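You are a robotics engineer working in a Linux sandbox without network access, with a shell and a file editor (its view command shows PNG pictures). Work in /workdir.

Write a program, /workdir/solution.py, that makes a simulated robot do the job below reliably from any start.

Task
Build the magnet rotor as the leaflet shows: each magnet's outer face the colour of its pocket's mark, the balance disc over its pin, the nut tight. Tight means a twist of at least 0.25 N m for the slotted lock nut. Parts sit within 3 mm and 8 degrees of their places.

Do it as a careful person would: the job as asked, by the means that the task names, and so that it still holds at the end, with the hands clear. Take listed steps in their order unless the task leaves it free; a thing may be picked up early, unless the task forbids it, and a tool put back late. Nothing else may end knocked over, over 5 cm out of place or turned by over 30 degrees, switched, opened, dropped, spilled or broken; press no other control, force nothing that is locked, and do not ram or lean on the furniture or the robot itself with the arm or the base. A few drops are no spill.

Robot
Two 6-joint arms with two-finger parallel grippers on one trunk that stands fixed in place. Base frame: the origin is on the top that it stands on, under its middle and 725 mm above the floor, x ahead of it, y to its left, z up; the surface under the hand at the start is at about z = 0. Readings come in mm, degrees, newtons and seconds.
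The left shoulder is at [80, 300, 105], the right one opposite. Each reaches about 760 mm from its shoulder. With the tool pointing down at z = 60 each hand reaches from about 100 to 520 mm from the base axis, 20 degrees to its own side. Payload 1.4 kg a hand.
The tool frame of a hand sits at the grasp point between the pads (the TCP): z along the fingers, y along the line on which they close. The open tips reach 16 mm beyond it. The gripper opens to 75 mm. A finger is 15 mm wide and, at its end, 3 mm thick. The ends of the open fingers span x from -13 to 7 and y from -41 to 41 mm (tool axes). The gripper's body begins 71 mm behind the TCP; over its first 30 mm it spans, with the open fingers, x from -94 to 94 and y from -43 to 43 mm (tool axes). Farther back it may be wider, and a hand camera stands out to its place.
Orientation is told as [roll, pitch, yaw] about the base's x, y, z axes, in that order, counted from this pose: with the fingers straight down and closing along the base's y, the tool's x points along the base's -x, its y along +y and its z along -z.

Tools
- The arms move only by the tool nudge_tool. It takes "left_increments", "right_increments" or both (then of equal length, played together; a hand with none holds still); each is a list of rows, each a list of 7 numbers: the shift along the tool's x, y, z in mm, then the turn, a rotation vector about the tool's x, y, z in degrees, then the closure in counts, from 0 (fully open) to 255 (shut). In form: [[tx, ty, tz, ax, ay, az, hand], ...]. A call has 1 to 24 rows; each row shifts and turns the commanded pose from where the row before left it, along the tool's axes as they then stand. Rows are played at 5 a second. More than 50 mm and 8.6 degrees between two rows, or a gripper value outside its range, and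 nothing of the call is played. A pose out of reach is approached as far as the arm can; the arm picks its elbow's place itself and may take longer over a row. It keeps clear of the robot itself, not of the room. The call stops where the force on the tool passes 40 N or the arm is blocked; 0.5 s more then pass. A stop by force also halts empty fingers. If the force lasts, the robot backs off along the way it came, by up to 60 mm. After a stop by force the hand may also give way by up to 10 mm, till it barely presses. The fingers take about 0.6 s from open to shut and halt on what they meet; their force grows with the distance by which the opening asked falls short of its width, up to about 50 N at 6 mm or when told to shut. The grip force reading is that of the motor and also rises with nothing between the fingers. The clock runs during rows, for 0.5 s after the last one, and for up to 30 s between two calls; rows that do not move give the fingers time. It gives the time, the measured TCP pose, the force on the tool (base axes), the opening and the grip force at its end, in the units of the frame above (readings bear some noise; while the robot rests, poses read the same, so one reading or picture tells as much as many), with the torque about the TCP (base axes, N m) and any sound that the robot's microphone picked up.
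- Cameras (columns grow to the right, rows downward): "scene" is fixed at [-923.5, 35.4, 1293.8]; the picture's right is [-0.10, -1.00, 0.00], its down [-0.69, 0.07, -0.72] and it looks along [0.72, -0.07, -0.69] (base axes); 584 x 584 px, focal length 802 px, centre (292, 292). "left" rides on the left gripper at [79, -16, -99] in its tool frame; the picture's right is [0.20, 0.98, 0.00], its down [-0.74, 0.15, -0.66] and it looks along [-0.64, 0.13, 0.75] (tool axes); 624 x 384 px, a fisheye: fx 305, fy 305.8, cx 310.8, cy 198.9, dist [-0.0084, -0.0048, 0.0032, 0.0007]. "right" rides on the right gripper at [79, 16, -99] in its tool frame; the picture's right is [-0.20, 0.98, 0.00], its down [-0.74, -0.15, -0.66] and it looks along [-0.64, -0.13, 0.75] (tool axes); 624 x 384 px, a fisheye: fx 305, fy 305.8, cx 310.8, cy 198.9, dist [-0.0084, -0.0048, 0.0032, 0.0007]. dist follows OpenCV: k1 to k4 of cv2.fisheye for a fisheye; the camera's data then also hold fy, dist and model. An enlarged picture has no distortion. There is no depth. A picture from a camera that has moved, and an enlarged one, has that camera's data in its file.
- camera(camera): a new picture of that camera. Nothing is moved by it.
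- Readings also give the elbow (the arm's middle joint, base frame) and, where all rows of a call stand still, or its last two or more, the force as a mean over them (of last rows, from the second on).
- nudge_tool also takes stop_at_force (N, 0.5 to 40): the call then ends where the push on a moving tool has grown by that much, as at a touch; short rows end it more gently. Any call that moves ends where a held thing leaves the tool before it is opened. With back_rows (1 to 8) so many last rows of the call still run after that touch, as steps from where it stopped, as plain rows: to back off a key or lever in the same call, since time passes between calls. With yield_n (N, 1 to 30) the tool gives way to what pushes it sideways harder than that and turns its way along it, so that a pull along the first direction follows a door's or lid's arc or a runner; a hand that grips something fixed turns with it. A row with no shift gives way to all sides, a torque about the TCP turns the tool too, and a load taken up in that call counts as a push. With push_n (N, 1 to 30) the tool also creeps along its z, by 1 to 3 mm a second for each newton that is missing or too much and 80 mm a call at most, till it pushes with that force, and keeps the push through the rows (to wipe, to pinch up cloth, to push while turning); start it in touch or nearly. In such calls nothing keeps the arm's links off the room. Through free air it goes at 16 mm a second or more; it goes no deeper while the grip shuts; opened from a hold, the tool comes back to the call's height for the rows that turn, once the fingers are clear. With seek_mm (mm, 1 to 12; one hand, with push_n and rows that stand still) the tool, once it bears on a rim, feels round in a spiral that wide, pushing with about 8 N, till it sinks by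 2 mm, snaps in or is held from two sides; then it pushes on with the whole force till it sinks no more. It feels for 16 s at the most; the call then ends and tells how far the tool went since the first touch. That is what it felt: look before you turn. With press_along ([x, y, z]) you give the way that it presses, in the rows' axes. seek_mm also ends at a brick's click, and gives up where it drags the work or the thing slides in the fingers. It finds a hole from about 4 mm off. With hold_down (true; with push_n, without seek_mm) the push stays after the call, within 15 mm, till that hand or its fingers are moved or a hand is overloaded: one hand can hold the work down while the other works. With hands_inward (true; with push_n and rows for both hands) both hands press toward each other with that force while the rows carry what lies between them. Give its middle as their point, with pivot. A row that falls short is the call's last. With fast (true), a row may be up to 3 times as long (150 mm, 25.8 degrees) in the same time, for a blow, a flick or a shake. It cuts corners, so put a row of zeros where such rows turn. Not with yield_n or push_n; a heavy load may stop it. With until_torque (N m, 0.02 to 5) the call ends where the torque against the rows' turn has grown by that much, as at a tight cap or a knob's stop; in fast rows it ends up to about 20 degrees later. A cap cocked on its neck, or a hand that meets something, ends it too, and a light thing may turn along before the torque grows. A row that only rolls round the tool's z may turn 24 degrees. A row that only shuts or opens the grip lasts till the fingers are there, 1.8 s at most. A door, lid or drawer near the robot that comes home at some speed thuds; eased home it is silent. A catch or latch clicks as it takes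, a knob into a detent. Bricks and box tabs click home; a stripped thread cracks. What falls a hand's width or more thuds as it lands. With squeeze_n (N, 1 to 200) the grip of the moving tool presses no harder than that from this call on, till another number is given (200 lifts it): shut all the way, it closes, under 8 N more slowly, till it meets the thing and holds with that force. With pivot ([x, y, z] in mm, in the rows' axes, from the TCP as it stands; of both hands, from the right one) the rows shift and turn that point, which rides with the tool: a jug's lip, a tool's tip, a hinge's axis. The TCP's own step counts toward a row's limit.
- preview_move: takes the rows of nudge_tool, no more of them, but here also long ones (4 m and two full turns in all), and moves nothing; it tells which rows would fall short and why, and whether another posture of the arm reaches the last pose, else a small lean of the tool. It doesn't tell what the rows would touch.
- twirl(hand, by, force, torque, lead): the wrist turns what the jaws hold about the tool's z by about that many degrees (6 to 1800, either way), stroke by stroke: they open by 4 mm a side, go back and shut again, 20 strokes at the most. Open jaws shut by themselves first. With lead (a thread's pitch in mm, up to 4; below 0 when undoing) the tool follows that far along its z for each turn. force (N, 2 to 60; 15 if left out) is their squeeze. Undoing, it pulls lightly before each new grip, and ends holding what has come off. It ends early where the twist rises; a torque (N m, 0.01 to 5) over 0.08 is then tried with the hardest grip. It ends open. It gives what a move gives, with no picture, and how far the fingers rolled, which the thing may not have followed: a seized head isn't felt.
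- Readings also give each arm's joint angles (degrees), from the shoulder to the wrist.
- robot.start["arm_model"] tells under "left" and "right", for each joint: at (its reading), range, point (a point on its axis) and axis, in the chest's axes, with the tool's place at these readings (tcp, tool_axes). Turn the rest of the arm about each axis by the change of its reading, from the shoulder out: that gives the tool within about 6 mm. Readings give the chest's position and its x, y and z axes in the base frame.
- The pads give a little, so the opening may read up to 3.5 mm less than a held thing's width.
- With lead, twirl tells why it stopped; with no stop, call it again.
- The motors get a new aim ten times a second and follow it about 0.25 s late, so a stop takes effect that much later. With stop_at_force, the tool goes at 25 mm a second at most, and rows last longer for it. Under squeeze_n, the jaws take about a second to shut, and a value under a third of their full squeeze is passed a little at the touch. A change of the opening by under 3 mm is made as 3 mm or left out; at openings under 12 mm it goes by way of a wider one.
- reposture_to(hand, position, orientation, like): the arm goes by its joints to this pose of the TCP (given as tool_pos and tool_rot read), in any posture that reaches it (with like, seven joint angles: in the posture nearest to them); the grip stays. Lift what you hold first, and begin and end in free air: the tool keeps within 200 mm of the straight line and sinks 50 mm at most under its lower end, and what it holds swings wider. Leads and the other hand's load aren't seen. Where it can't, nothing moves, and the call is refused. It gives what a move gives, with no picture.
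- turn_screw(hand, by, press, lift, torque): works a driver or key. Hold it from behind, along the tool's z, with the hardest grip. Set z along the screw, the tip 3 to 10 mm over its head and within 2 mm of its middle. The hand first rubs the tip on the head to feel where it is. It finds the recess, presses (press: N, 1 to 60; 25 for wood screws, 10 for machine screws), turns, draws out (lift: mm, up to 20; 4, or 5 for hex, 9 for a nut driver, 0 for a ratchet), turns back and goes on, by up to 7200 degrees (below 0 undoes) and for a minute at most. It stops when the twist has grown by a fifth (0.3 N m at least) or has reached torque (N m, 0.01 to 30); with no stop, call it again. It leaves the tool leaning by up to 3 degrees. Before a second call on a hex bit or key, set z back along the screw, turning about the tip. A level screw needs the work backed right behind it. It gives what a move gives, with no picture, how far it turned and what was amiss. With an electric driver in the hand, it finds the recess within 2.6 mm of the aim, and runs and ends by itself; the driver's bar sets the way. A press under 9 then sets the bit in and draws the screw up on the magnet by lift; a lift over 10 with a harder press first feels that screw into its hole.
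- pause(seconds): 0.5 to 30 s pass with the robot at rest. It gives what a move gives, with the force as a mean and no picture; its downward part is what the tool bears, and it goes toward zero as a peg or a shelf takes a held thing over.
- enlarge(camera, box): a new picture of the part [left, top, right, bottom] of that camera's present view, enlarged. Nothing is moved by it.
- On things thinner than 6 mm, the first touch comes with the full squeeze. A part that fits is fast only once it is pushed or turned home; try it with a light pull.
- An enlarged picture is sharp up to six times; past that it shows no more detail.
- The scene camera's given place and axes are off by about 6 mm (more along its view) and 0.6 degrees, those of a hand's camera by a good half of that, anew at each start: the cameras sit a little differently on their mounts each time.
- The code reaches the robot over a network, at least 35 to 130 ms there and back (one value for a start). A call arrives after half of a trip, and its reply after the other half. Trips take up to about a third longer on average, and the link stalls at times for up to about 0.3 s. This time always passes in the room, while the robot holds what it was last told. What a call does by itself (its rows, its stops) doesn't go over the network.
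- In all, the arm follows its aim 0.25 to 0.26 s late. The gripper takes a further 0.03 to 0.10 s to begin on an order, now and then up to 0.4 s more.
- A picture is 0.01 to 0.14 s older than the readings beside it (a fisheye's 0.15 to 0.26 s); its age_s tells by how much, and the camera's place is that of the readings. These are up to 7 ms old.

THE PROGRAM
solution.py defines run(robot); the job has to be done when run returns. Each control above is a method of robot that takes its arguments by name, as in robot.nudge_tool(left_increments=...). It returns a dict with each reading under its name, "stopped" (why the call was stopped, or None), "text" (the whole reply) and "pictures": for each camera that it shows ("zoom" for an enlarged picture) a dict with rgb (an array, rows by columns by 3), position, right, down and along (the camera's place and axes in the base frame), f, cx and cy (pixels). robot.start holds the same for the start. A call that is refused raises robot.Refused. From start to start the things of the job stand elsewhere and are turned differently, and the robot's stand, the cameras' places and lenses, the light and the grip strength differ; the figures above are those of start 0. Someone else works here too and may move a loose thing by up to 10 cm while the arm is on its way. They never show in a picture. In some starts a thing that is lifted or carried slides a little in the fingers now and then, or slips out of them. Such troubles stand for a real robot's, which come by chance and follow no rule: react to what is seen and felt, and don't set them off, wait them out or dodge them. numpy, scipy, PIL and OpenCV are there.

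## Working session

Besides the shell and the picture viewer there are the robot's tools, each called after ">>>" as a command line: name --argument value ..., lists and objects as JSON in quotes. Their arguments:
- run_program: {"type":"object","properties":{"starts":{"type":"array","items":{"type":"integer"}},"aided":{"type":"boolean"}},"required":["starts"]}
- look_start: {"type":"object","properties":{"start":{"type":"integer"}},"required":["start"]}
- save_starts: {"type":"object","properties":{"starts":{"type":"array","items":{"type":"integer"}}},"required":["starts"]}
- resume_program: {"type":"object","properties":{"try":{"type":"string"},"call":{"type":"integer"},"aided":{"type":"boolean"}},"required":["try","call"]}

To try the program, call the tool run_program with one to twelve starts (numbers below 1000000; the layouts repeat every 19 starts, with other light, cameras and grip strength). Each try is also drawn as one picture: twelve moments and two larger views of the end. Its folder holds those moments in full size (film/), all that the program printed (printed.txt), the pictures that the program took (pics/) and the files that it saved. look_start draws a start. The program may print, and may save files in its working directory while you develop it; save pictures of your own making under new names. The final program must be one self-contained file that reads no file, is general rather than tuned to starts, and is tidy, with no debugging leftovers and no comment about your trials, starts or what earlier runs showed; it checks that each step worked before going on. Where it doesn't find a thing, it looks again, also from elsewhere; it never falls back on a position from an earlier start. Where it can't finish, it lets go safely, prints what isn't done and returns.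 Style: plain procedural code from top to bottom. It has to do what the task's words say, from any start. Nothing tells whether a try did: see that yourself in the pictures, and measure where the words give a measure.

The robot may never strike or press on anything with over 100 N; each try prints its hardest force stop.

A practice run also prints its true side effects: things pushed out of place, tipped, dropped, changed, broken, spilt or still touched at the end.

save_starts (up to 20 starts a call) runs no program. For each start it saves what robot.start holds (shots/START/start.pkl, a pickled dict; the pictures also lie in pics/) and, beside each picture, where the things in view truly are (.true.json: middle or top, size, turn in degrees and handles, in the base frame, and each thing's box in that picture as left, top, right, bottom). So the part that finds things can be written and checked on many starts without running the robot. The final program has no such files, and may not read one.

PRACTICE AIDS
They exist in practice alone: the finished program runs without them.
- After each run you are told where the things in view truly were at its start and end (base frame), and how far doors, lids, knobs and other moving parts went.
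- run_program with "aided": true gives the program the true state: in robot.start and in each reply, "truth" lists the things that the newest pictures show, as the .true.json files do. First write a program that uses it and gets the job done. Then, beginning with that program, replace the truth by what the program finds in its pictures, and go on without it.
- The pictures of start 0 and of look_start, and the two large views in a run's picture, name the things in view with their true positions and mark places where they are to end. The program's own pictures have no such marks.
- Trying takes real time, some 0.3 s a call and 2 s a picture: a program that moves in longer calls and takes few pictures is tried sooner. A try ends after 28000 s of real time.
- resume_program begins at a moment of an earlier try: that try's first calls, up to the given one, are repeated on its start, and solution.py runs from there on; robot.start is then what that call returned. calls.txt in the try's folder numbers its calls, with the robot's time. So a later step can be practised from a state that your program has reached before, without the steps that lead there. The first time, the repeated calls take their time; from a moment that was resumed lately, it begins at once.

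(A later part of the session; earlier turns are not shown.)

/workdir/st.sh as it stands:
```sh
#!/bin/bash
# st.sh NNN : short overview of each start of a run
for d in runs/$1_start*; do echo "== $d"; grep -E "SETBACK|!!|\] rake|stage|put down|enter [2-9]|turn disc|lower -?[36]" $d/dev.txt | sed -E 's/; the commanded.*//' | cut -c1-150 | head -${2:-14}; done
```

>>> run_program --starts '[312,313,314,315,316,317,318,321,324,325,326,329]' --aided false

```text
start 312: the program ran to its end; ended at 958 s after 572 calls; force stops 0; side effects: none; picture: runs/043_start312/film.png
truly, at the start (base frame, mm): rotor magnet middle [211.0, 19.0, 27.0], turned -49.0 degrees; rotor magnet middle [259.0, 60.0, 27.0], turned 131.0 degrees; rotor magnet middle [242.0, -18.0, 27.0], turned -49.0 degrees; rotor magnet middle [290.0, 24.0, 27.0], turned -49.0 degrees; rotor magnet middle [334.0, -329.0, 27.0], turned 125.0 degrees; rotor magnet middle [387.0, -292.0, 27.0], turned -55.0 degrees; rotor magnet middle [362.0, -368.0, 27.0], turned -55.0 degrees; rotor magnet middle [414.0, -332.0, 27.0], turned 125.0 degrees; balance disc middle [185.0, 200.0, 9.0], turned 144.0 degrees; slotted lock nut middle [588.0, -296.0, 7.0], turned -164.0 degrees; magnet holder middle [374.0, -330.0, 10.0], turned -55.0 degrees; rotor core middle [332.0, -163.0, 84.0], turned -45.0 degrees; leaflet middle [531.0, 121.0, 133.0], turned -41.0 degrees; magnet holder middle [250.0, 21.0, 10.0], turned -49.0 degrees
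truly, at the end (base frame, mm): rotor magnet middle [376.0, -165.0, 76.0], turned 177.0 degrees; rotor magnet middle [330.0, -207.0, 76.0], turned 87.0 degrees; rotor magnet middle [362.0, -195.0, 76.0], turned -48.0 degrees; rotor magnet middle [299.0, -193.0, 76.0], turned -138.0 degrees; balance disc middle [332.0, -163.0, 108.0], turned -48.0 degrees; slotted lock nut middle [332.0, -163.0, 124.0], turned -152.0 degrees; magnet holder middle [374.0, -330.0, 10.0], turned -55.0 degrees; rotor core middle [332.0, -163.0, 84.0], turned -48.0 degrees
Setback: the magnet slipped out of the fingers.
Setback: the fingers did not close on the magnet.
Setback: the magnet sits badly in the fingers.
The rotor is built.

start 313: the program ran to its end; ended at 944 s after 520 calls; force stops 0; side effects: none; picture: runs/043_start313/film.png
truly, at the start (base frame, mm): rotor magnet middle [195.0, -69.0, 27.0], turned -39.0 degrees; rotor magnet middle [235.0, -20.0, 27.0], turned 141.0 degrees; rotor magnet middle [232.0, -100.0, 27.0], turned -39.0 degrees; rotor magnet middle [272.0, -50.0, 27.0], turned -39.0 degrees; rotor magnet middle [498.0, -167.0, 27.0], turned 112.0 degrees; rotor magnet middle [557.0, -143.0, 27.0], turned -68.0 degrees; rotor magnet middle [516.0, -212.0, 27.0], turned -68.0 degrees; rotor magnet middle [575.0, -188.0, 27.0], turned 112.0 degrees; balance disc middle [153.0, 69.0, 9.0], turned 61.0 degrees; slotted lock nut middle [519.0, -348.0, 7.0], turned 119.0 degrees; rotor core middle [332.0, -163.0, 84.0], turned -45.0 degrees; magnet holder middle [537.0, -178.0, 10.0], turned -68.0 degrees; magnet holder middle [234.0, -60.0, 10.0], turned -39.0 degrees; leaflet middle [607.0, 70.0, 133.0], turned -46.0 degrees
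truly, at the end (base frame, mm): rotor magnet middle [362.0, -195.0, 76.0], turned -48.0 degrees; rotor magnet middle [330.0, -207.0, 76.0], turned 87.0 degrees; balance disc middle [332.0, -163.0, 108.0], turned -48.0 degrees; slotted lock nut middle [332.0, -163.0, 124.0], turned 145.0 degrees; rotor core middle [332.0, -163.0, 84.0], turned -48.0 degrees
Setback: the magnet sits badly in the fingers.
Setback: the magnet slipped out of the fingers.
Setback: the balance disc slipped out of the fingers.
The rotor is built.

start 314: the program ran to its end; ended at 882 s after 514 calls; force stops 0; side effects: none; picture: runs/043_start314/film.png
truly, at the start (base frame, mm): rotor magnet middle [255.0, -8.0, 27.0], turned -41.0 degrees; rotor magnet middle [297.0, 41.0, 27.0], turned 139.0 degrees; rotor magnet middle [291.0, -39.0, 27.0], turned -41.0 degrees; rotor magnet middle [333.0, 9.0, 27.0], turned -41.0 degrees; rotor magnet middle [482.0, -219.0, 27.0], turned 109.0 degrees; rotor magnet middle [542.0, -198.0, 27.0], turned -71.0 degrees; rotor magnet middle [498.0, -264.0, 27.0], turned -71.0 degrees; rotor magnet middle [558.0, -243.0, 27.0], turned 109.0 degrees; balance disc middle [44.0, 138.0, 9.0], turned -29.0 degrees; slotted lock nut middle [250.0, -291.0, 7.0], turned -13.0 degrees; rotor core middle [332.0, -163.0, 84.0], turned -45.0 degrees; magnet holder middle [520.0, -231.0, 10.0], turned -71.0 degrees; magnet holder middle [294.0, 1.0, 10.0], turned -41.0 degrees; leaflet middle [519.0, 61.0, 133.0], turned -49.0 degrees
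truly, at the end (base frame, mm): rotor magnet middle [331.0, -207.0, 76.0], turned 88.0 degrees; rotor magnet middle [300.0, -192.0, 76.0], turned -137.0 degrees; rotor magnet middle [362.0, -195.0, 76.0], turned -48.0 degrees; balance disc middle [332.0, -162.0, 108.0], turned -48.0 degrees; slotted lock nut middle [333.0, -162.0, 124.0], turned 15.0 degrees; rotor core middle [333.0, -162.0, 84.0], turned -48.0 degrees
Setback: the balance disc is not where it was.
The rotor is built.

start 315: the program ran to its end; ended at 895 s after 541 calls; force stops 0; side effects: none; picture: runs/043_start315/film.png
truly, at the start (base frame, mm): rotor magnet middle [200.0, 4.0, 27.0], turned -20.0 degrees; rotor magnet middle [223.0, 64.0, 27.0], turned 160.0 degrees; rotor magnet middle [245.0, -13.0, 27.0], turned -20.0 degrees; rotor magnet middle [268.0, 47.0, 27.0], turned -20.0 degrees; rotor magnet middle [383.0, -333.0, 27.0], turned 102.0 degrees; rotor magnet middle [445.0, -320.0, 27.0], turned -78.0 degrees; rotor magnet middle [393.0, -380.0, 27.0], turned -78.0 degrees; rotor magnet middle [455.0, -367.0, 27.0], turned 102.0 degrees; balance disc middle [155.0, 195.0, 9.0], turned 161.0 degrees; slotted lock nut middle [442.0, -123.0, 7.0], turned -108.0 degrees; magnet holder middle [419.0, -350.0, 10.0], turned -78.0 degrees; rotor core middle [332.0, -163.0, 84.0], turned -45.0 degrees; leaflet middle [496.0, 94.0, 133.0], turned -33.0 degrees; magnet holder middle [234.0, 25.0, 10.0], turned -20.0 degrees
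truly, at the end (base frame, mm): rotor magnet middle [365.0, -133.0, 76.0], turned 42.0 degrees; rotor magnet middle [302.0, -130.0, 76.0], turned 132.0 degrees; rotor magnet middle [334.0, -119.0, 76.0], turned -94.0 degrees; rotor magnet middle [330.0, -207.0, 76.0], turned 87.0 degrees; rotor magnet middle [299.0, -192.0, 76.0], turned -138.0 degrees; rotor magnet middle [362.0, -196.0, 76.0], turned -47.0 degrees; rotor magnet middle [288.0, -161.0, 76.0], turned -3.0 degrees; rotor magnet middle [376.0, -165.0, 76.0], turned 177.0 degrees; balance disc middle [332.0, -163.0, 108.0], turned -48.0 degrees; slotted lock nut middle [332.0, -163.0, 124.0], turned -80.0 degrees; rotor core middle [332.0, -163.0, 84.0], turned -48.0 degrees; magnet holder middle [419.0, -350.0, 10.0], turned -78.0 degrees
Setback: the magnet slipped out of the fingers.
The rotor is built.

start 316: the program ran to its end; ended at 833 s after 498 calls; force stops 0; side effects: none; picture: runs/043_start316/film.png
truly, at the start (base frame, mm): rotor magnet middle [285.0, -121.0, 27.0], turned -41.0 degrees; rotor magnet middle [327.0, -72.0, 27.0], turned 139.0 degrees; rotor magnet middle [321.0, -152.0, 27.0], turned -41.0 degrees; rotor magnet middle [363.0, -104.0, 27.0], turned -41.0 degrees; rotor magnet middle [443.0, -402.0, 27.0], turned 130.0 degrees; rotor magnet middle [492.0, -360.0, 27.0], turned -50.0 degrees; rotor magnet middle [474.0, -438.0, 27.0], turned -50.0 degrees; rotor magnet middle [523.0, -397.0, 27.0], turned 130.0 degrees; balance disc middle [189.0, -7.0, 9.0], turned -151.0 degrees; slotted lock nut middle [662.0, -212.0, 7.0], turned -69.0 degrees; rotor core middle [403.0, -233.0, 84.0], turned -45.0 degrees; magnet holder middle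 [483.0, -399.0, 10.0], turned -50.0 degrees; magnet holder middle [324.0, -112.0, 10.0], turned -41.0 degrees; leaflet middle [513.0, 54.0, 133.0], turned -54.0 degrees
truly, at the end (base frame, mm): rotor magnet middle [447.0, -236.0, 76.0], turned 177.0 degrees; rotor magnet middle [374.0, -201.0, 76.0], turned 132.0 degrees; rotor magnet middle [432.0, -266.0, 76.0], turned -48.0 degrees; rotor magnet middle [371.0, -263.0, 76.0], turned -138.0 degrees; rotor magnet middle [436.0, -203.0, 76.0], turned 42.0 degrees; rotor magnet middle [359.0, -231.0, 76.0], turned -4.0 degrees; rotor magnet middle [405.0, -189.0, 76.0], turned -93.0 degrees; rotor magnet middle [401.0, -277.0, 76.0], turned 87.0 degrees; balance disc middle [403.0, -233.0, 108.0], turned -48.0 degrees; slotted lock nut middle [403.0, -233.0, 124.0], turned -37.0 degrees; rotor core middle [403.0, -233.0, 84.0], turned -48.0 degrees; magnet holder middle [483.0, -399.0, 10.0], turned -50.0 degrees
The rotor is built.

start 317: the program ran to its end; ended at 835 s after 492 calls; force stops 0; side effects: none; picture: runs/043_start317/film.png
truly, at the start (base frame, mm): rotor magnet middle [350.0, 373.0, 27.0], turned -103.0 degrees; rotor magnet middle [412.0, 359.0, 27.0], turned 77.0 degrees; rotor magnet middle [339.0, 327.0, 27.0], turned -103.0 degrees; rotor magnet middle [401.0, 312.0, 27.0], turned -103.0 degrees; rotor magnet middle [105.0, 127.0, 27.0], turned 66.0 degrees; rotor magnet middle [164.0, 102.0, 27.0], turned -114.0 degrees; rotor magnet middle [86.0, 83.0, 27.0], turned -114.0 degrees; rotor magnet middle [144.0, 58.0, 27.0], turned 66.0 degrees; balance disc middle [538.0, 450.0, 9.0], turned -35.0 degrees; slotted lock nut middle [379.0, 16.0,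 7.0], turned -58.0 degrees; magnet holder middle [376.0, 343.0, 10.0], turned -103.0 degrees; rotor core middle [332.0, 163.0, 84.0], turned -135.0 degrees; oil seal middle [224.0, -371.0, 8.0], turned -21.0 degrees; oil seal middle [280.0, -427.0, 8.0], turned 62.0 degrees; oil seal middle [170.0, -425.0, 8.0], turned 145.0 degrees; rotor bench stock tray middle [198.0, -453.0, 23.0], turned -135.0 degrees
truly, at the end (base frame, mm): rotor magnet middle [330.0, 119.0, 76.0], turned 87.0 degrees; rotor magnet middle [288.0, 165.0, 76.0], turned -3.0 degrees; rotor magnet middle [365.0, 193.0, 76.0], turned 42.0 degrees; rotor magnet middle [303.0, 195.0, 76.0], turned 132.0 degrees; rotor magnet middle [361.0, 130.0, 76.0], turned -48.0 degrees; rotor magnet middle [299.0, 134.0, 76.0], turned -137.0 degrees; balance disc middle [332.0, 163.0, 108.0], turned -140.0 degrees; slotted lock nut middle [332.0, 163.0, 124.0], turned -31.0 degrees; rotor bench stock tray middle [198.0, -453.0, 23.0], turned -135.0 degrees; oil seal middle [170.0, -425.0, 8.0], turned 145.0 degrees; oil seal middle [226.0, -480.0, 8.0], turned -132.0 degrees; oil seal middle [280.0, -427.0, 8.0], turned 62.0 degrees; oil seal middle [116.0, -478.0, 8.0], turned -49.0 degrees; oil seal middle [172.0, -534.0, 8.0], turned 34.0 degrees; magnet holder middle [376.0, 343.0, 10.0], turned -103.0 degrees; rotor core middle [332.0, 163.0, 84.0], turned -138.0 degrees
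Setback: the magnet slipped out of the fingers.
The rotor is built.

start 318: the program ran to its end; ended at 863 s after 509 calls; force stops 0; side effects: none; picture: runs/043_start318/film.png
truly, at the start (base frame, mm): rotor magnet middle [351.0, 408.0, 27.0], turned -133.0 degrees; rotor magnet middle [398.0, 365.0, 27.0], turned 47.0 degrees; rotor magnet middle [318.0, 373.0, 27.0], turned -133.0 degrees; rotor magnet middle [365.0, 330.0, 27.0], turned -133.0 degrees; rotor magnet middle [228.0, 38.0, 27.0], turned 39.0 degrees; rotor magnet middle [268.0, -12.0, 27.0], turned -141.0 degrees; rotor magnet middle [191.0, 8.0, 27.0], turned -141.0 degrees; rotor magnet middle [231.0, -42.0, 27.0], turned 39.0 degrees; balance disc middle [543.0, 480.0, 9.0], turned 62.0 degrees; slotted lock nut middle [79.0, -121.0, 7.0], turned 120.0 degrees; magnet holder middle [358.0, 369.0, 10.0], turned -133.0 degrees; rotor core middle [332.0, 163.0, 84.0], turned -135.0 degrees; oil seal middle [224.0, -371.0, 8.0], turned -21.0 degrees; oil seal middle [280.0, -427.0, 8.0], turned 62.0 degrees; magnet holder middle [229.0, -2.0, 10.0], turned -141.0 degrees; leaflet middle [586.0, 12.0, 133.0], turned -116.0 degrees
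truly, at the end (base frame, mm): rotor magnet middle [362.0, 130.0, 76.0], turned -48.0 degrees; rotor magnet middle [289.0, 165.0, 76.0], turned -3.0 degrees; rotor magnet middle [376.0, 160.0, 76.0], turned 178.0 degrees; rotor magnet middle [303.0, 195.0, 76.0], turned 132.0 degrees; rotor magnet middle [300.0, 133.0, 76.0], turned -138.0 degrees; rotor magnet middle [330.0, 119.0, 76.0], turned 87.0 degrees; balance disc middle [332.0, 163.0, 108.0], turned -137.0 degrees; slotted lock nut middle [332.0, 163.0, 124.0], turned 177.0 degrees; rotor bench stock tray middle [198.0, -453.0, 23.0], turned -135.0 degrees; oil seal middle [170.0, -425.0, 8.0], turned 145.0 degrees; oil seal middle [226.0, -480.0, 8.0], turned -132.0 degrees; oil seal middle [224.0, -371.0, 8.0], turned -21.0 degrees; oil seal middle [280.0, -427.0, 8.0], turned 62.0 degrees; oil seal middle [116.0, -478.0, 8.0], turned -49.0 degrees; oil seal middle [172.0, -534.0, 8.0], turned 34.0 degrees; magnet holder middle [358.0, 369.0, 10.0], turned -133.0 degrees
The rotor is built.

start 321: the program ran to its end; ended at 855 s after 522 calls; force stops 0; side effects: none; picture: runs/043_start321/film.png
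truly, at the start (base frame, mm): rotor magnet middle [472.0, 304.0, 27.0], turned -108.0 degrees; rotor magnet middle [533.0, 284.0, 27.0], turned 72.0 degrees; rotor magnet middle [457.0, 258.0, 27.0], turned -108.0 degrees; rotor magnet middle [518.0, 238.0, 27.0], turned -108.0 degrees; rotor magnet middle [250.0, 42.0, 27.0], turned 36.0 degrees; rotor magnet middle [288.0, -10.0, 27.0], turned -144.0 degrees; rotor magnet middle [212.0, 13.0, 27.0], turned -144.0 degrees; rotor magnet middle [250.0, -38.0, 27.0], turned 36.0 degrees; balance disc middle [578.0, 456.0, 9.0], turned 79.0 degrees; slotted lock nut middle [103.0, -1.0, 7.0], turned -164.0 degrees; rotor core middle [332.0, 163.0, 84.0], turned -135.0 degrees; magnet holder middle [495.0, 271.0, 10.0], turned -108.0 degrees; oil seal middle [224.0, -371.0, 8.0], turned -21.0 degrees; oil seal middle [280.0, -427.0, 8.0], turned 62.0 degrees; oil seal middle [170.0, -425.0, 8.0], turned 145.0 degrees; rotor bench stock tray middle [198.0, -453.0, 23.0], turned -135.0 degrees
truly, at the end (base frame, mm): rotor magnet middle [302.0, 196.0, 76.0], turned 131.0 degrees; rotor magnet middle [334.0, 207.0, 76.0], turned -93.0 degrees; rotor magnet middle [288.0, 165.0, 76.0], turned -2.0 degrees; rotor magnet middle [376.0, 160.0, 76.0], turned 177.0 degrees; rotor magnet middle [364.0, 193.0, 76.0], turned 42.0 degrees; rotor magnet middle [300.0, 133.0, 76.0], turned -137.0 degrees; rotor magnet middle [330.0, 119.0, 76.0], turned 87.0 degrees; rotor magnet middle [361.0, 130.0, 76.0], turned -48.0 degrees; balance disc middle [332.0, 163.0, 108.0], turned -138.0 degrees; slotted lock nut middle [332.0, 163.0, 124.0], turned 88.0 degrees; rotor bench stock tray middle [198.0, -453.0, 23.0], turned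 -135.0 degrees; oil seal middle [170.0, -425.0, 8.0], turned 145.0 degrees; oil seal middle [224.0, -371.0, 8.0], turned -21.0 degrees; oil seal middle [226.0, -480.0, 8.0], turned -132.0 degrees; oil seal middle [280.0, -427.0, 8.0], turned 62.0 degrees; oil seal middle [116.0, -478.0, 8.0], turned -49.0 degrees
The rotor is built.

start 324: the program ran to its end; ended at 787 s after 490 calls; force stops 0; side effects: none; picture: runs/043_start324/film.png
truly, at the start (base frame, mm): rotor magnet middle [156.0, -82.0, 27.0], turned -56.0 degrees; rotor magnet middle [209.0, -46.0, 27.0], turned 124.0 degrees; rotor magnet middle [183.0, -122.0, 27.0], turned -56.0 degrees; rotor magnet middle [236.0, -86.0, 27.0], turned -56.0 degrees; rotor magnet middle [456.0, -286.0, 27.0], turned 140.0 degrees; rotor magnet middle [497.0, -236.0, 27.0], turned -40.0 degrees; rotor magnet middle [493.0, -316.0, 27.0], turned -40.0 degrees; rotor magnet middle [534.0, -267.0, 27.0], turned 140.0 degrees; balance disc middle [171.0, 77.0, 9.0], turned 135.0 degrees; magnet holder middle [495.0, -276.0, 10.0], turned -40.0 degrees; rotor core middle [332.0, -163.0, 84.0], turned -45.0 degrees; magnet holder middle [196.0, -84.0, 10.0], turned -56.0 degrees; leaflet middle [517.0, 0.0, 133.0], turned -51.0 degrees
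truly, at the end (base frame, mm): rotor magnet middle [376.0, -165.0, 76.0], turned 177.0 degrees; rotor magnet middle [335.0, -119.0, 76.0], turned -92.0 degrees; rotor magnet middle [365.0, -134.0, 76.0], turned 42.0 degrees; rotor magnet middle [362.0, -195.0, 76.0], turned -47.0 degrees; rotor magnet middle [299.0, -192.0, 76.0], turned -138.0 degrees; rotor magnet middle [330.0, -207.0, 76.0], turned 87.0 degrees; rotor magnet middle [288.0, -161.0, 76.0], turned -3.0 degrees; rotor magnet middle [302.0, -130.0, 76.0], turned 133.0 degrees; balance disc middle [332.0, -163.0, 108.0], turned -48.0 degrees; slotted lock nut middle [332.0, -163.0, 124.0], turned 33.0 degrees; rotor core middle [332.0, -163.0, 84.0], turned -48.0 degrees
The rotor is built.

start 325: the program ran to its end; ended at 858 s after 532 calls; force stops 0; side effects: none; picture: runs/043_start325/film.png
truly, at the start (base frame, mm): rotor magnet middle [218.0, -5.0, 27.0], turned -36.0 degrees; rotor magnet middle [256.0, 47.0, 27.0], turned 144.0 degrees; rotor magnet middle [257.0, -33.0, 27.0], turned -36.0 degrees; rotor magnet middle [295.0, 19.0, 27.0], turned -36.0 degrees; rotor magnet middle [413.0, -253.0, 27.0], turned 122.0 degrees; rotor magnet middle [467.0, -218.0, 27.0], turned -58.0 degrees; rotor magnet middle [439.0, -293.0, 27.0], turned -58.0 degrees; rotor magnet middle [493.0, -259.0, 27.0], turned 122.0 degrees; balance disc middle [106.0, 86.0, 9.0], turned -40.0 degrees; slotted lock nut middle [648.0, -248.0, 7.0], turned 61.0 degrees; magnet holder middle [453.0, -256.0, 10.0], turned -58.0 degrees; rotor core middle [332.0, -163.0, 84.0], turned -45.0 degrees; leaflet middle [540.0, 114.0, 133.0], turned -51.0 degrees; magnet holder middle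 [256.0, 7.0, 10.0], turned -36.0 degrees
truly, at the end (base frame, mm): rotor magnet middle [365.0, -133.0, 76.0], turned 42.0 degrees; rotor magnet middle [302.0, -130.0, 76.0], turned 132.0 degrees; rotor magnet middle [362.0, -195.0, 76.0], turned -48.0 degrees; rotor magnet middle [334.0, -119.0, 76.0], turned -92.0 degrees; rotor magnet middle [330.0, -207.0, 76.0], turned 87.0 degrees; rotor magnet middle [288.0, -161.0, 76.0], turned -3.0 degrees; rotor magnet middle [376.0, -165.0, 76.0], turned 177.0 degrees; rotor magnet middle [299.0, -193.0, 76.0], turned -138.0 degrees; balance disc middle [332.0, -163.0, 108.0], turned -48.0 degrees; slotted lock nut middle [332.0, -163.0, 124.0], turned 61.0 degrees; rotor core middle [332.0, -163.0, 84.0], turned -48.0 degrees; magnet holder middle [453.0, -256.0, 10.0], turned -58.0 degrees
Setback: the lock nut slipped out of the fingers.
The rotor is built.

start 326: the program ran to its end; ended at 996 s after 641 calls; force stops 0; side effects: none; picture: runs/043_start326/film.png
truly, at the start (base frame, mm): rotor magnet middle [524.0, 146.0, 27.0], turned -158.0 degrees; rotor magnet middle [548.0, 87.0, 27.0], turned 22.0 degrees; rotor magnet middle [479.0, 129.0, 27.0], turned -158.0 degrees; rotor magnet middle [503.0, 69.0, 27.0], turned -158.0 degrees; rotor magnet middle [174.0, 30.0, 27.0], turned -4.0 degrees; rotor magnet middle [169.0, -34.0, 27.0], turned 176.0 degrees; rotor magnet middle [126.0, 33.0, 27.0], turned 176.0 degrees; rotor magnet middle [122.0, -31.0, 27.0], turned -4.0 degrees; balance disc middle [694.0, -142.0, 9.0], turned 165.0 degrees; slotted lock nut middle [155.0, -166.0, 7.0], turned -18.0 degrees; leaflet middle [436.0, -365.0, 133.0], turned -174.0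 degrees; rotor core middle [350.0, -20.0, 84.0], turned 180.0 degrees; magnet holder middle [513.0, 108.0, 10.0], turned -158.0 degrees; magnet holder middle [148.0, -1.0, 10.0], turned 176.0 degrees
truly, at the end (base frame, mm): rotor magnet middle [306.0, -18.0, 76.0], turned 177.0 degrees; rotor magnet middle [321.0, 13.0, 76.0], turned -48.0 degrees; rotor magnet middle [352.0, 24.0, 76.0], turned 87.0 degrees; rotor magnet middle [383.0, 10.0, 76.0], turned -139.0 degrees; rotor magnet middle [348.0, -64.0, 76.0], turned -93.0 degrees; rotor magnet middle [317.0, -49.0, 76.0], turned 43.0 degrees; rotor magnet middle [380.0, -52.0, 76.0], turned 132.0 degrees; rotor magnet middle [394.0, -22.0, 76.0], turned -3.0 degrees; balance disc middle [350.0, -20.0, 108.0], turned 177.0 degrees; slotted lock nut middle [350.0, -20.0, 124.0], turned -37.0 degrees; leaflet middle [436.0, -365.0, 133.0], turned -174.0 degrees
Setback: the balance disc slipped out of the fingers.
The rotor is built.

start 329: the program ran to its end; ended at 816 s after 506 calls; force stops 0; side effects: none; picture: runs/043_start329/film.png
truly, at the start (base frame, mm): rotor magnet middle [118.0, -29.0, 27.0], turned -74.0 degrees; rotor magnet middle [180.0, -12.0, 27.0], turned 106.0 degrees; rotor magnet middle [131.0, -75.0, 27.0], turned -74.0 degrees; rotor magnet middle [193.0, -58.0, 27.0], turned -74.0 degrees; rotor magnet middle [392.0, -306.0, 27.0], turned 116.0 degrees; rotor magnet middle [449.0, -277.0, 27.0], turned -64.0 degrees; rotor magnet middle [414.0, -349.0, 27.0], turned -64.0 degrees; rotor magnet middle [471.0, -320.0, 27.0], turned 116.0 degrees; balance disc middle [150.0, 173.0, 9.0], turned 43.0 degrees; slotted lock nut middle [490.0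, -414.0, 7.0], turned 98.0 degrees; magnet holder middle [431.0, -313.0, 10.0], turned -64.0 degrees; rotor core middle [297.0, -198.0, 84.0], turned -45.0 degrees; leaflet middle [444.0, -16.0, 133.0], turned -36.0 degrees; magnet holder middle [156.0, -43.0, 10.0], turned -74.0 degrees; oil seal middle [830.0, -307.0, 8.0], turned 69.0 degrees
truly, at the end (base frame, mm): rotor magnet middle [268.0, -166.0, 76.0], turned 132.0 degrees; rotor magnet middle [299.0, -154.0, 76.0], turned -92.0 degrees; rotor magnet middle [341.0, -200.0, 76.0], turned 178.0 degrees; rotor magnet middle [326.0, -231.0, 76.0], turned -48.0 degrees; rotor magnet middle [295.0, -242.0, 76.0], turned 87.0 degrees; rotor magnet middle [265.0, -228.0, 76.0], turned -139.0 degrees; rotor magnet middle [253.0, -196.0, 76.0], turned -3.0 degrees; rotor magnet middle [329.0, -169.0, 76.0], turned 42.0 degrees; balance disc middle [297.0, -198.0, 108.0], turned -48.0 degrees; slotted lock nut middle [297.0, -198.0, 124.0], turned 121.0 degrees; rotor core middle [297.0, -198.0, 84.0], turned -48.0 degrees; magnet holder middle [431.0, -313.0, 10.0], turned -63.0 degrees
The rotor is built.
```

View /workdir/runs/043_start313/film.png

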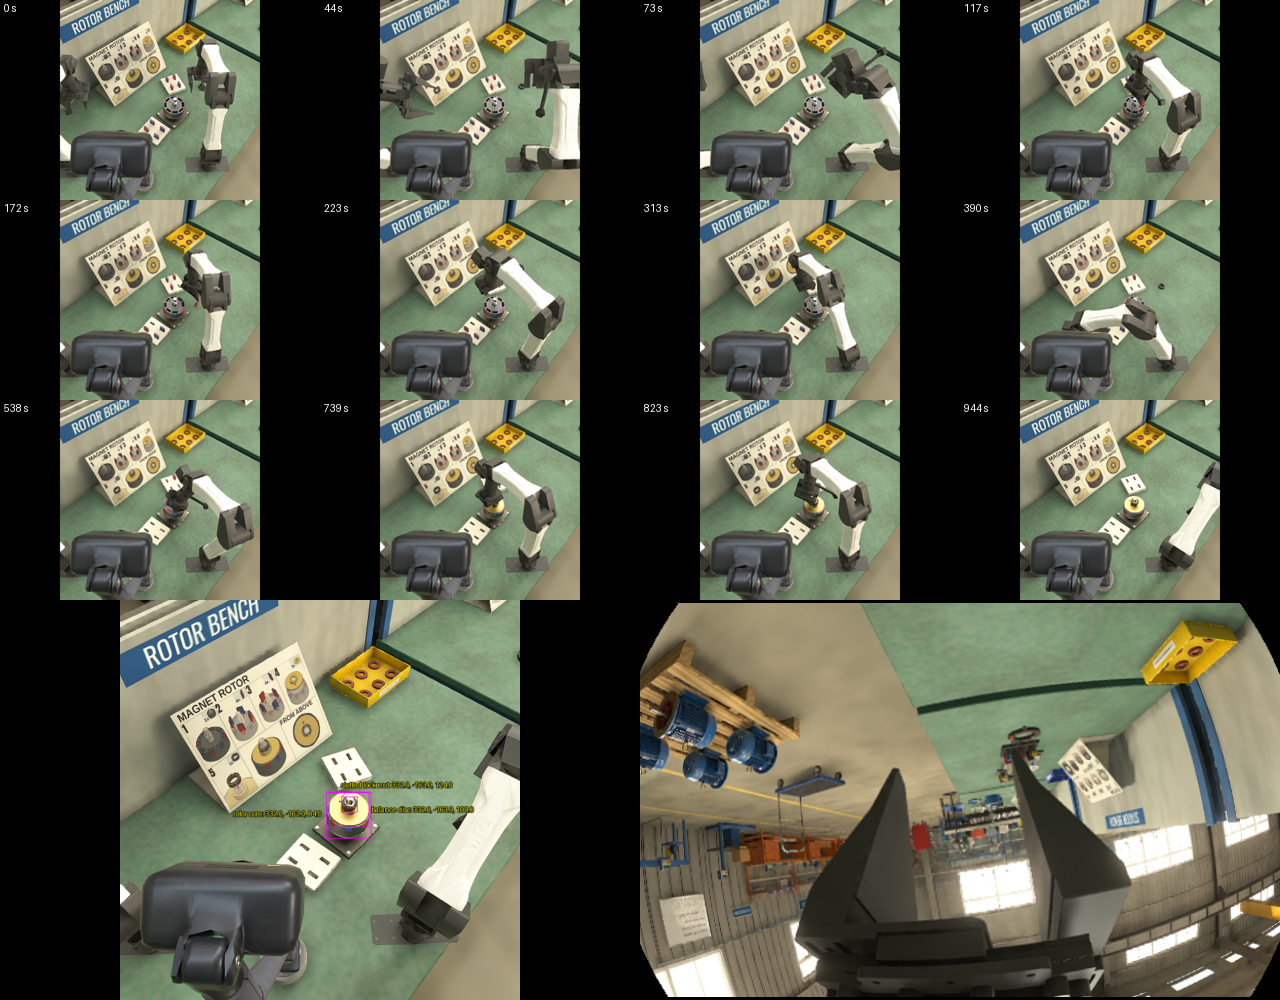

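```bash
cd /workdir && ./st.sh 043 10; ls runs/043_start313 runs/043_start313/film; ls runs/043_start313/pics | tail -5
```

```text
== runs/043_start312
[246 362] !! nudge_tool stopped in row 9 (right hand): the held thing left the tool
[246 362] SETBACK the magnet slipped out of the fingers
[272 408] SETBACK the fingers did not close on the magnet
[281 426] SETBACK the magnet sits badly in the fingers
[282 430] stage [408. -64.   0.] [0. 0. 1.] [23.  13.8  9.2]
[286 440] put down [-0.3  0.2 -2.1  0.1  0.1 -0.1] []
[419 666] turn disc 60.89 0 -60.89 265 420 372.23
== runs/043_start313
[89 154] SETBACK the magnet sits badly in the fingers
[90 156] stage [ 372. -316.    0.] [0. 0. 1.] [23.  13.8  9.2]
[94 166] put down [-1.1  0.3 -2.2  0.2  0.5  0. ] []
[210 353] !! nudge_tool stopped in row 8 (right hand): the held thing left the tool
[210 353] SETBACK the magnet slipped out of the fingers
[358 598] !! nudge_tool stopped in row 7 (right hand): the held thing left the tool
[358 598] SETBACK the balance disc slipped out of the fingers
== runs/043_start314
[316 485] stage [156.  44.   0.] [0. 0. 1.] [29.8 17.9 11.9]
[331 525] put down [ 1.6 -1.3  0.9  0.4 -0.1  0.3] []
[340 544] SETBACK the balance disc is not where it was
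== runs/043_start315
[294 453] !! nudge_tool stopped in row 7 (right hand): the held thing left the tool
[294 453] SETBACK the magnet slipped out of the fingers
[370 576] turn disc 30.14 0 -30.14 270 410 355.07
== runs/043_start316
== runs/043_start317
[190 300] !! nudge_tool stopped in row 5 (left hand): the held thing left the tool
[190 300] SETBACK the magnet slipped out of the fingers
== runs/043_start318
[358 569] turn disc -30.20 270 -59.80 215 365 319.90
== runs/043_start321
[356 539] turn disc -0.67 270 -89.33 220 360 334.66
== runs/043_start324
== runs/043_start325
[410 602] !! nudge_tool stopped in row 8 (right hand): the held thing left the tool
[410 602] SETBACK the lock nut slipped out of the fingers
== runs/043_start326
[414 569] stage [ 516. -100.    0.] [0. 0. 1.] [13.8  8.3  5.5]
[434 616] put down [-1.  -2.   1.6  0.3  0.7  0.3] []
[447 638] !! nudge_tool stopped in row 6 (right hand): the held thing left the tool
[447 638] SETBACK the balance disc slipped out of the fingers
== runs/043_start329
runs/043_start313:
calls.txt
cell146.pkl
cell177.pkl
cell204.pkl
cell263.pkl
cell286.pkl
cell323.pkl
cell349.pkl
cell394.pkl
cell47.pkl
cell517.pkl
cell520.pkl
cell54.pkl
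cell80.pkl
dev.pkl
dev.txt
film
film.png
fit001.jpg
fit002.jpg
fit003.jpg
fit004.jpg
fit005.jpg
fit006.jpg
fit007.jpg
fit008.jpg
fit009.jpg
fit010.jpg
fit011.jpg
fit012.jpg
fit013.jpg
fit014.jpg
fit015.jpg
fit016.jpg
fit017.jpg
fit018.jpg
fit019.jpg
fit020.jpg
fit021.jpg
fit022.jpg
fit023.jpg
fit024.jpg
fit025.jpg
fit026.jpg
fit027.jpg
fit028.jpg
fit029.jpg
fit030.jpg
fit031.jpg
fit032.jpg
fit033.jpg
fit034.jpg
fit035.jpg
fit036.jpg
fit037.jpg
fit038.jpg
fit039.jpg
fit040.jpg
fit041.jpg
fit042.jpg
fit043.jpg
fit044.jpg
fit045.jpg
fit046.jpg
fit047.jpg
fit048.jpg
fit049.jpg
fit050.jpg
fit051.jpg
fit052.jpg
fit053.jpg
fit054.jpg
fit055.jpg
fit056.jpg
fit057.jpg
fit058.jpg
fit059.jpg
fit060.jpg
fit061.jpg
fit062.jpg
fit063.jpg
fit064.jpg
fit065.jpg
fit066.jpg
fit067.jpg
fit068.jpg
fit069.jpg
fit070.jpg
fit071.jpg
fit072.jpg
fit073.jpg
fit074.jpg
fit075.jpg
fit076.jpg
fit077.jpg
fit078.jpg
fit079.jpg
fit080.jpg
fit081.jpg
fit082.jpg
fit083.jpg
fit084.jpg
fit085.jpg
fit086.jpg
fit087.jpg
fit088.jpg
fit089.jpg
fit090.jpg
fit091.jpg
fit092.jpg
fit093.jpg
fit094.jpg
fit095.jpg
fit096.jpg
fit097.jpg
fit098.jpg
fit099.jpg
fit100.jpg
fit101.jpg
fit102.jpg
fit103.jpg
fit104.jpg
fit105.jpg
fit106.jpg
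fit107.jpg
fit108.jpg
fit109.jpg
fit110.jpg
fit111.jpg
fit112.jpg
fit113.jpg
fit114.jpg
fit115.jpg
fit116.jpg
fit117.jpg
fit118.jpg
fit119.jpg
fit120.jpg
fit121.jpg
fit122.jpg
fit123.jpg
fit124.jpg
fit125.jpg
fit126.jpg
fit127.jpg
fit128.jpg
fit129.jpg
fit130.jpg
fit131.jpg
fit132.jpg
fit133.jpg
fit134.jpg
fit135.jpg
fit136.jpg
fit137.jpg
fit138.jpg
fit139.jpg
fit140.jpg
fit141.jpg
fit142.jpg
fit143.jpg
fit144.jpg
fit145.jpg
fit146.jpg
fit147.jpg
fit148.jpg
fit149.jpg
fit150.jpg
fit151.jpg
fit152.jpg
fit153.jpg
fit154.jpg
fit155.jpg
fit156.jpg
fit157.jpg
fit158.jpg
fit159.jpg
fit160.jpg
fit161.jpg
fit162.jpg
fit163.jpg
fit164.jpg
fit165.jpg
fit166.jpg
fit167.jpg
fit168.jpg
fit169.jpg
fit170.jpg
fit171.jpg
fit172.jpg
fit173.jpg
fit174.jpg
fit175.jpg
fit176.jpg
fit177.jpg
fit178.jpg
fit179.jpg
fit180.jpg
fit181.jpg
fit182.jpg
fit183.jpg
fit184.jpg
fit185.jpg
fit186.jpg
fit187.jpg
fit188.jpg
fit189.jpg
fit190.jpg
fit191.jpg
fit192.jpg
fit193.jpg
fit194.jpg
fit195.jpg
fit196.jpg
fit197.jpg
fit198.jpg
fit199.jpg
fit200.jpg
fit201.jpg
fit202.jpg
fit203.jpg
fit204.jpg
fit205.jpg
fit206.jpg
fit207.jpg
fit208.jpg
fit209.jpg
fit210.jpg
fit211.jpg
fit212.jpg
fit213.jpg
fit214.jpg
fit215.jpg
fit216.jpg
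fit217.jpg
fit218.jpg
fit219.jpg
fit220.jpg
fit221.jpg
fit222.jpg
fit223.jpg
fit224.jpg
fit225.jpg
fit226.jpg
fit227.jpg
fit228.jpg
fit229.jpg
fit230.jpg
fit231.jpg
fit232.jpg
fit233.jpg
fit234.jpg
fit235.jpg
fit236.jpg
fit237.jpg
fit238.jpg
fit239.jpg
fit240.jpg
fit241.jpg
fit242.jpg
fit243.jpg
fit244.jpg
fit245.jpg
fit246.jpg
fit247.jpg
fit248.jpg
fit249.jpg
fit250.jpg
fit251.jpg
fit252.jpg
fit253.jpg
fit254.jpg
fit255.jpg
fit256.jpg
fit257.jpg
fit258.jpg
fit259.jpg
fit260.jpg
pics
printed.txt
solution.py

runs/043_start313/film:
00_0s.png
01_44s.png
02_73s.png
03_117s.png
04_172s.png
05_223s.png
06_313s.png
07_390s.png
08_538s.png
09_739s.png
10_823s.png
11_944s.png
537_zoom.png
552_zoom.json
552_zoom.png
563_zoom.json
563_zoom.png
```

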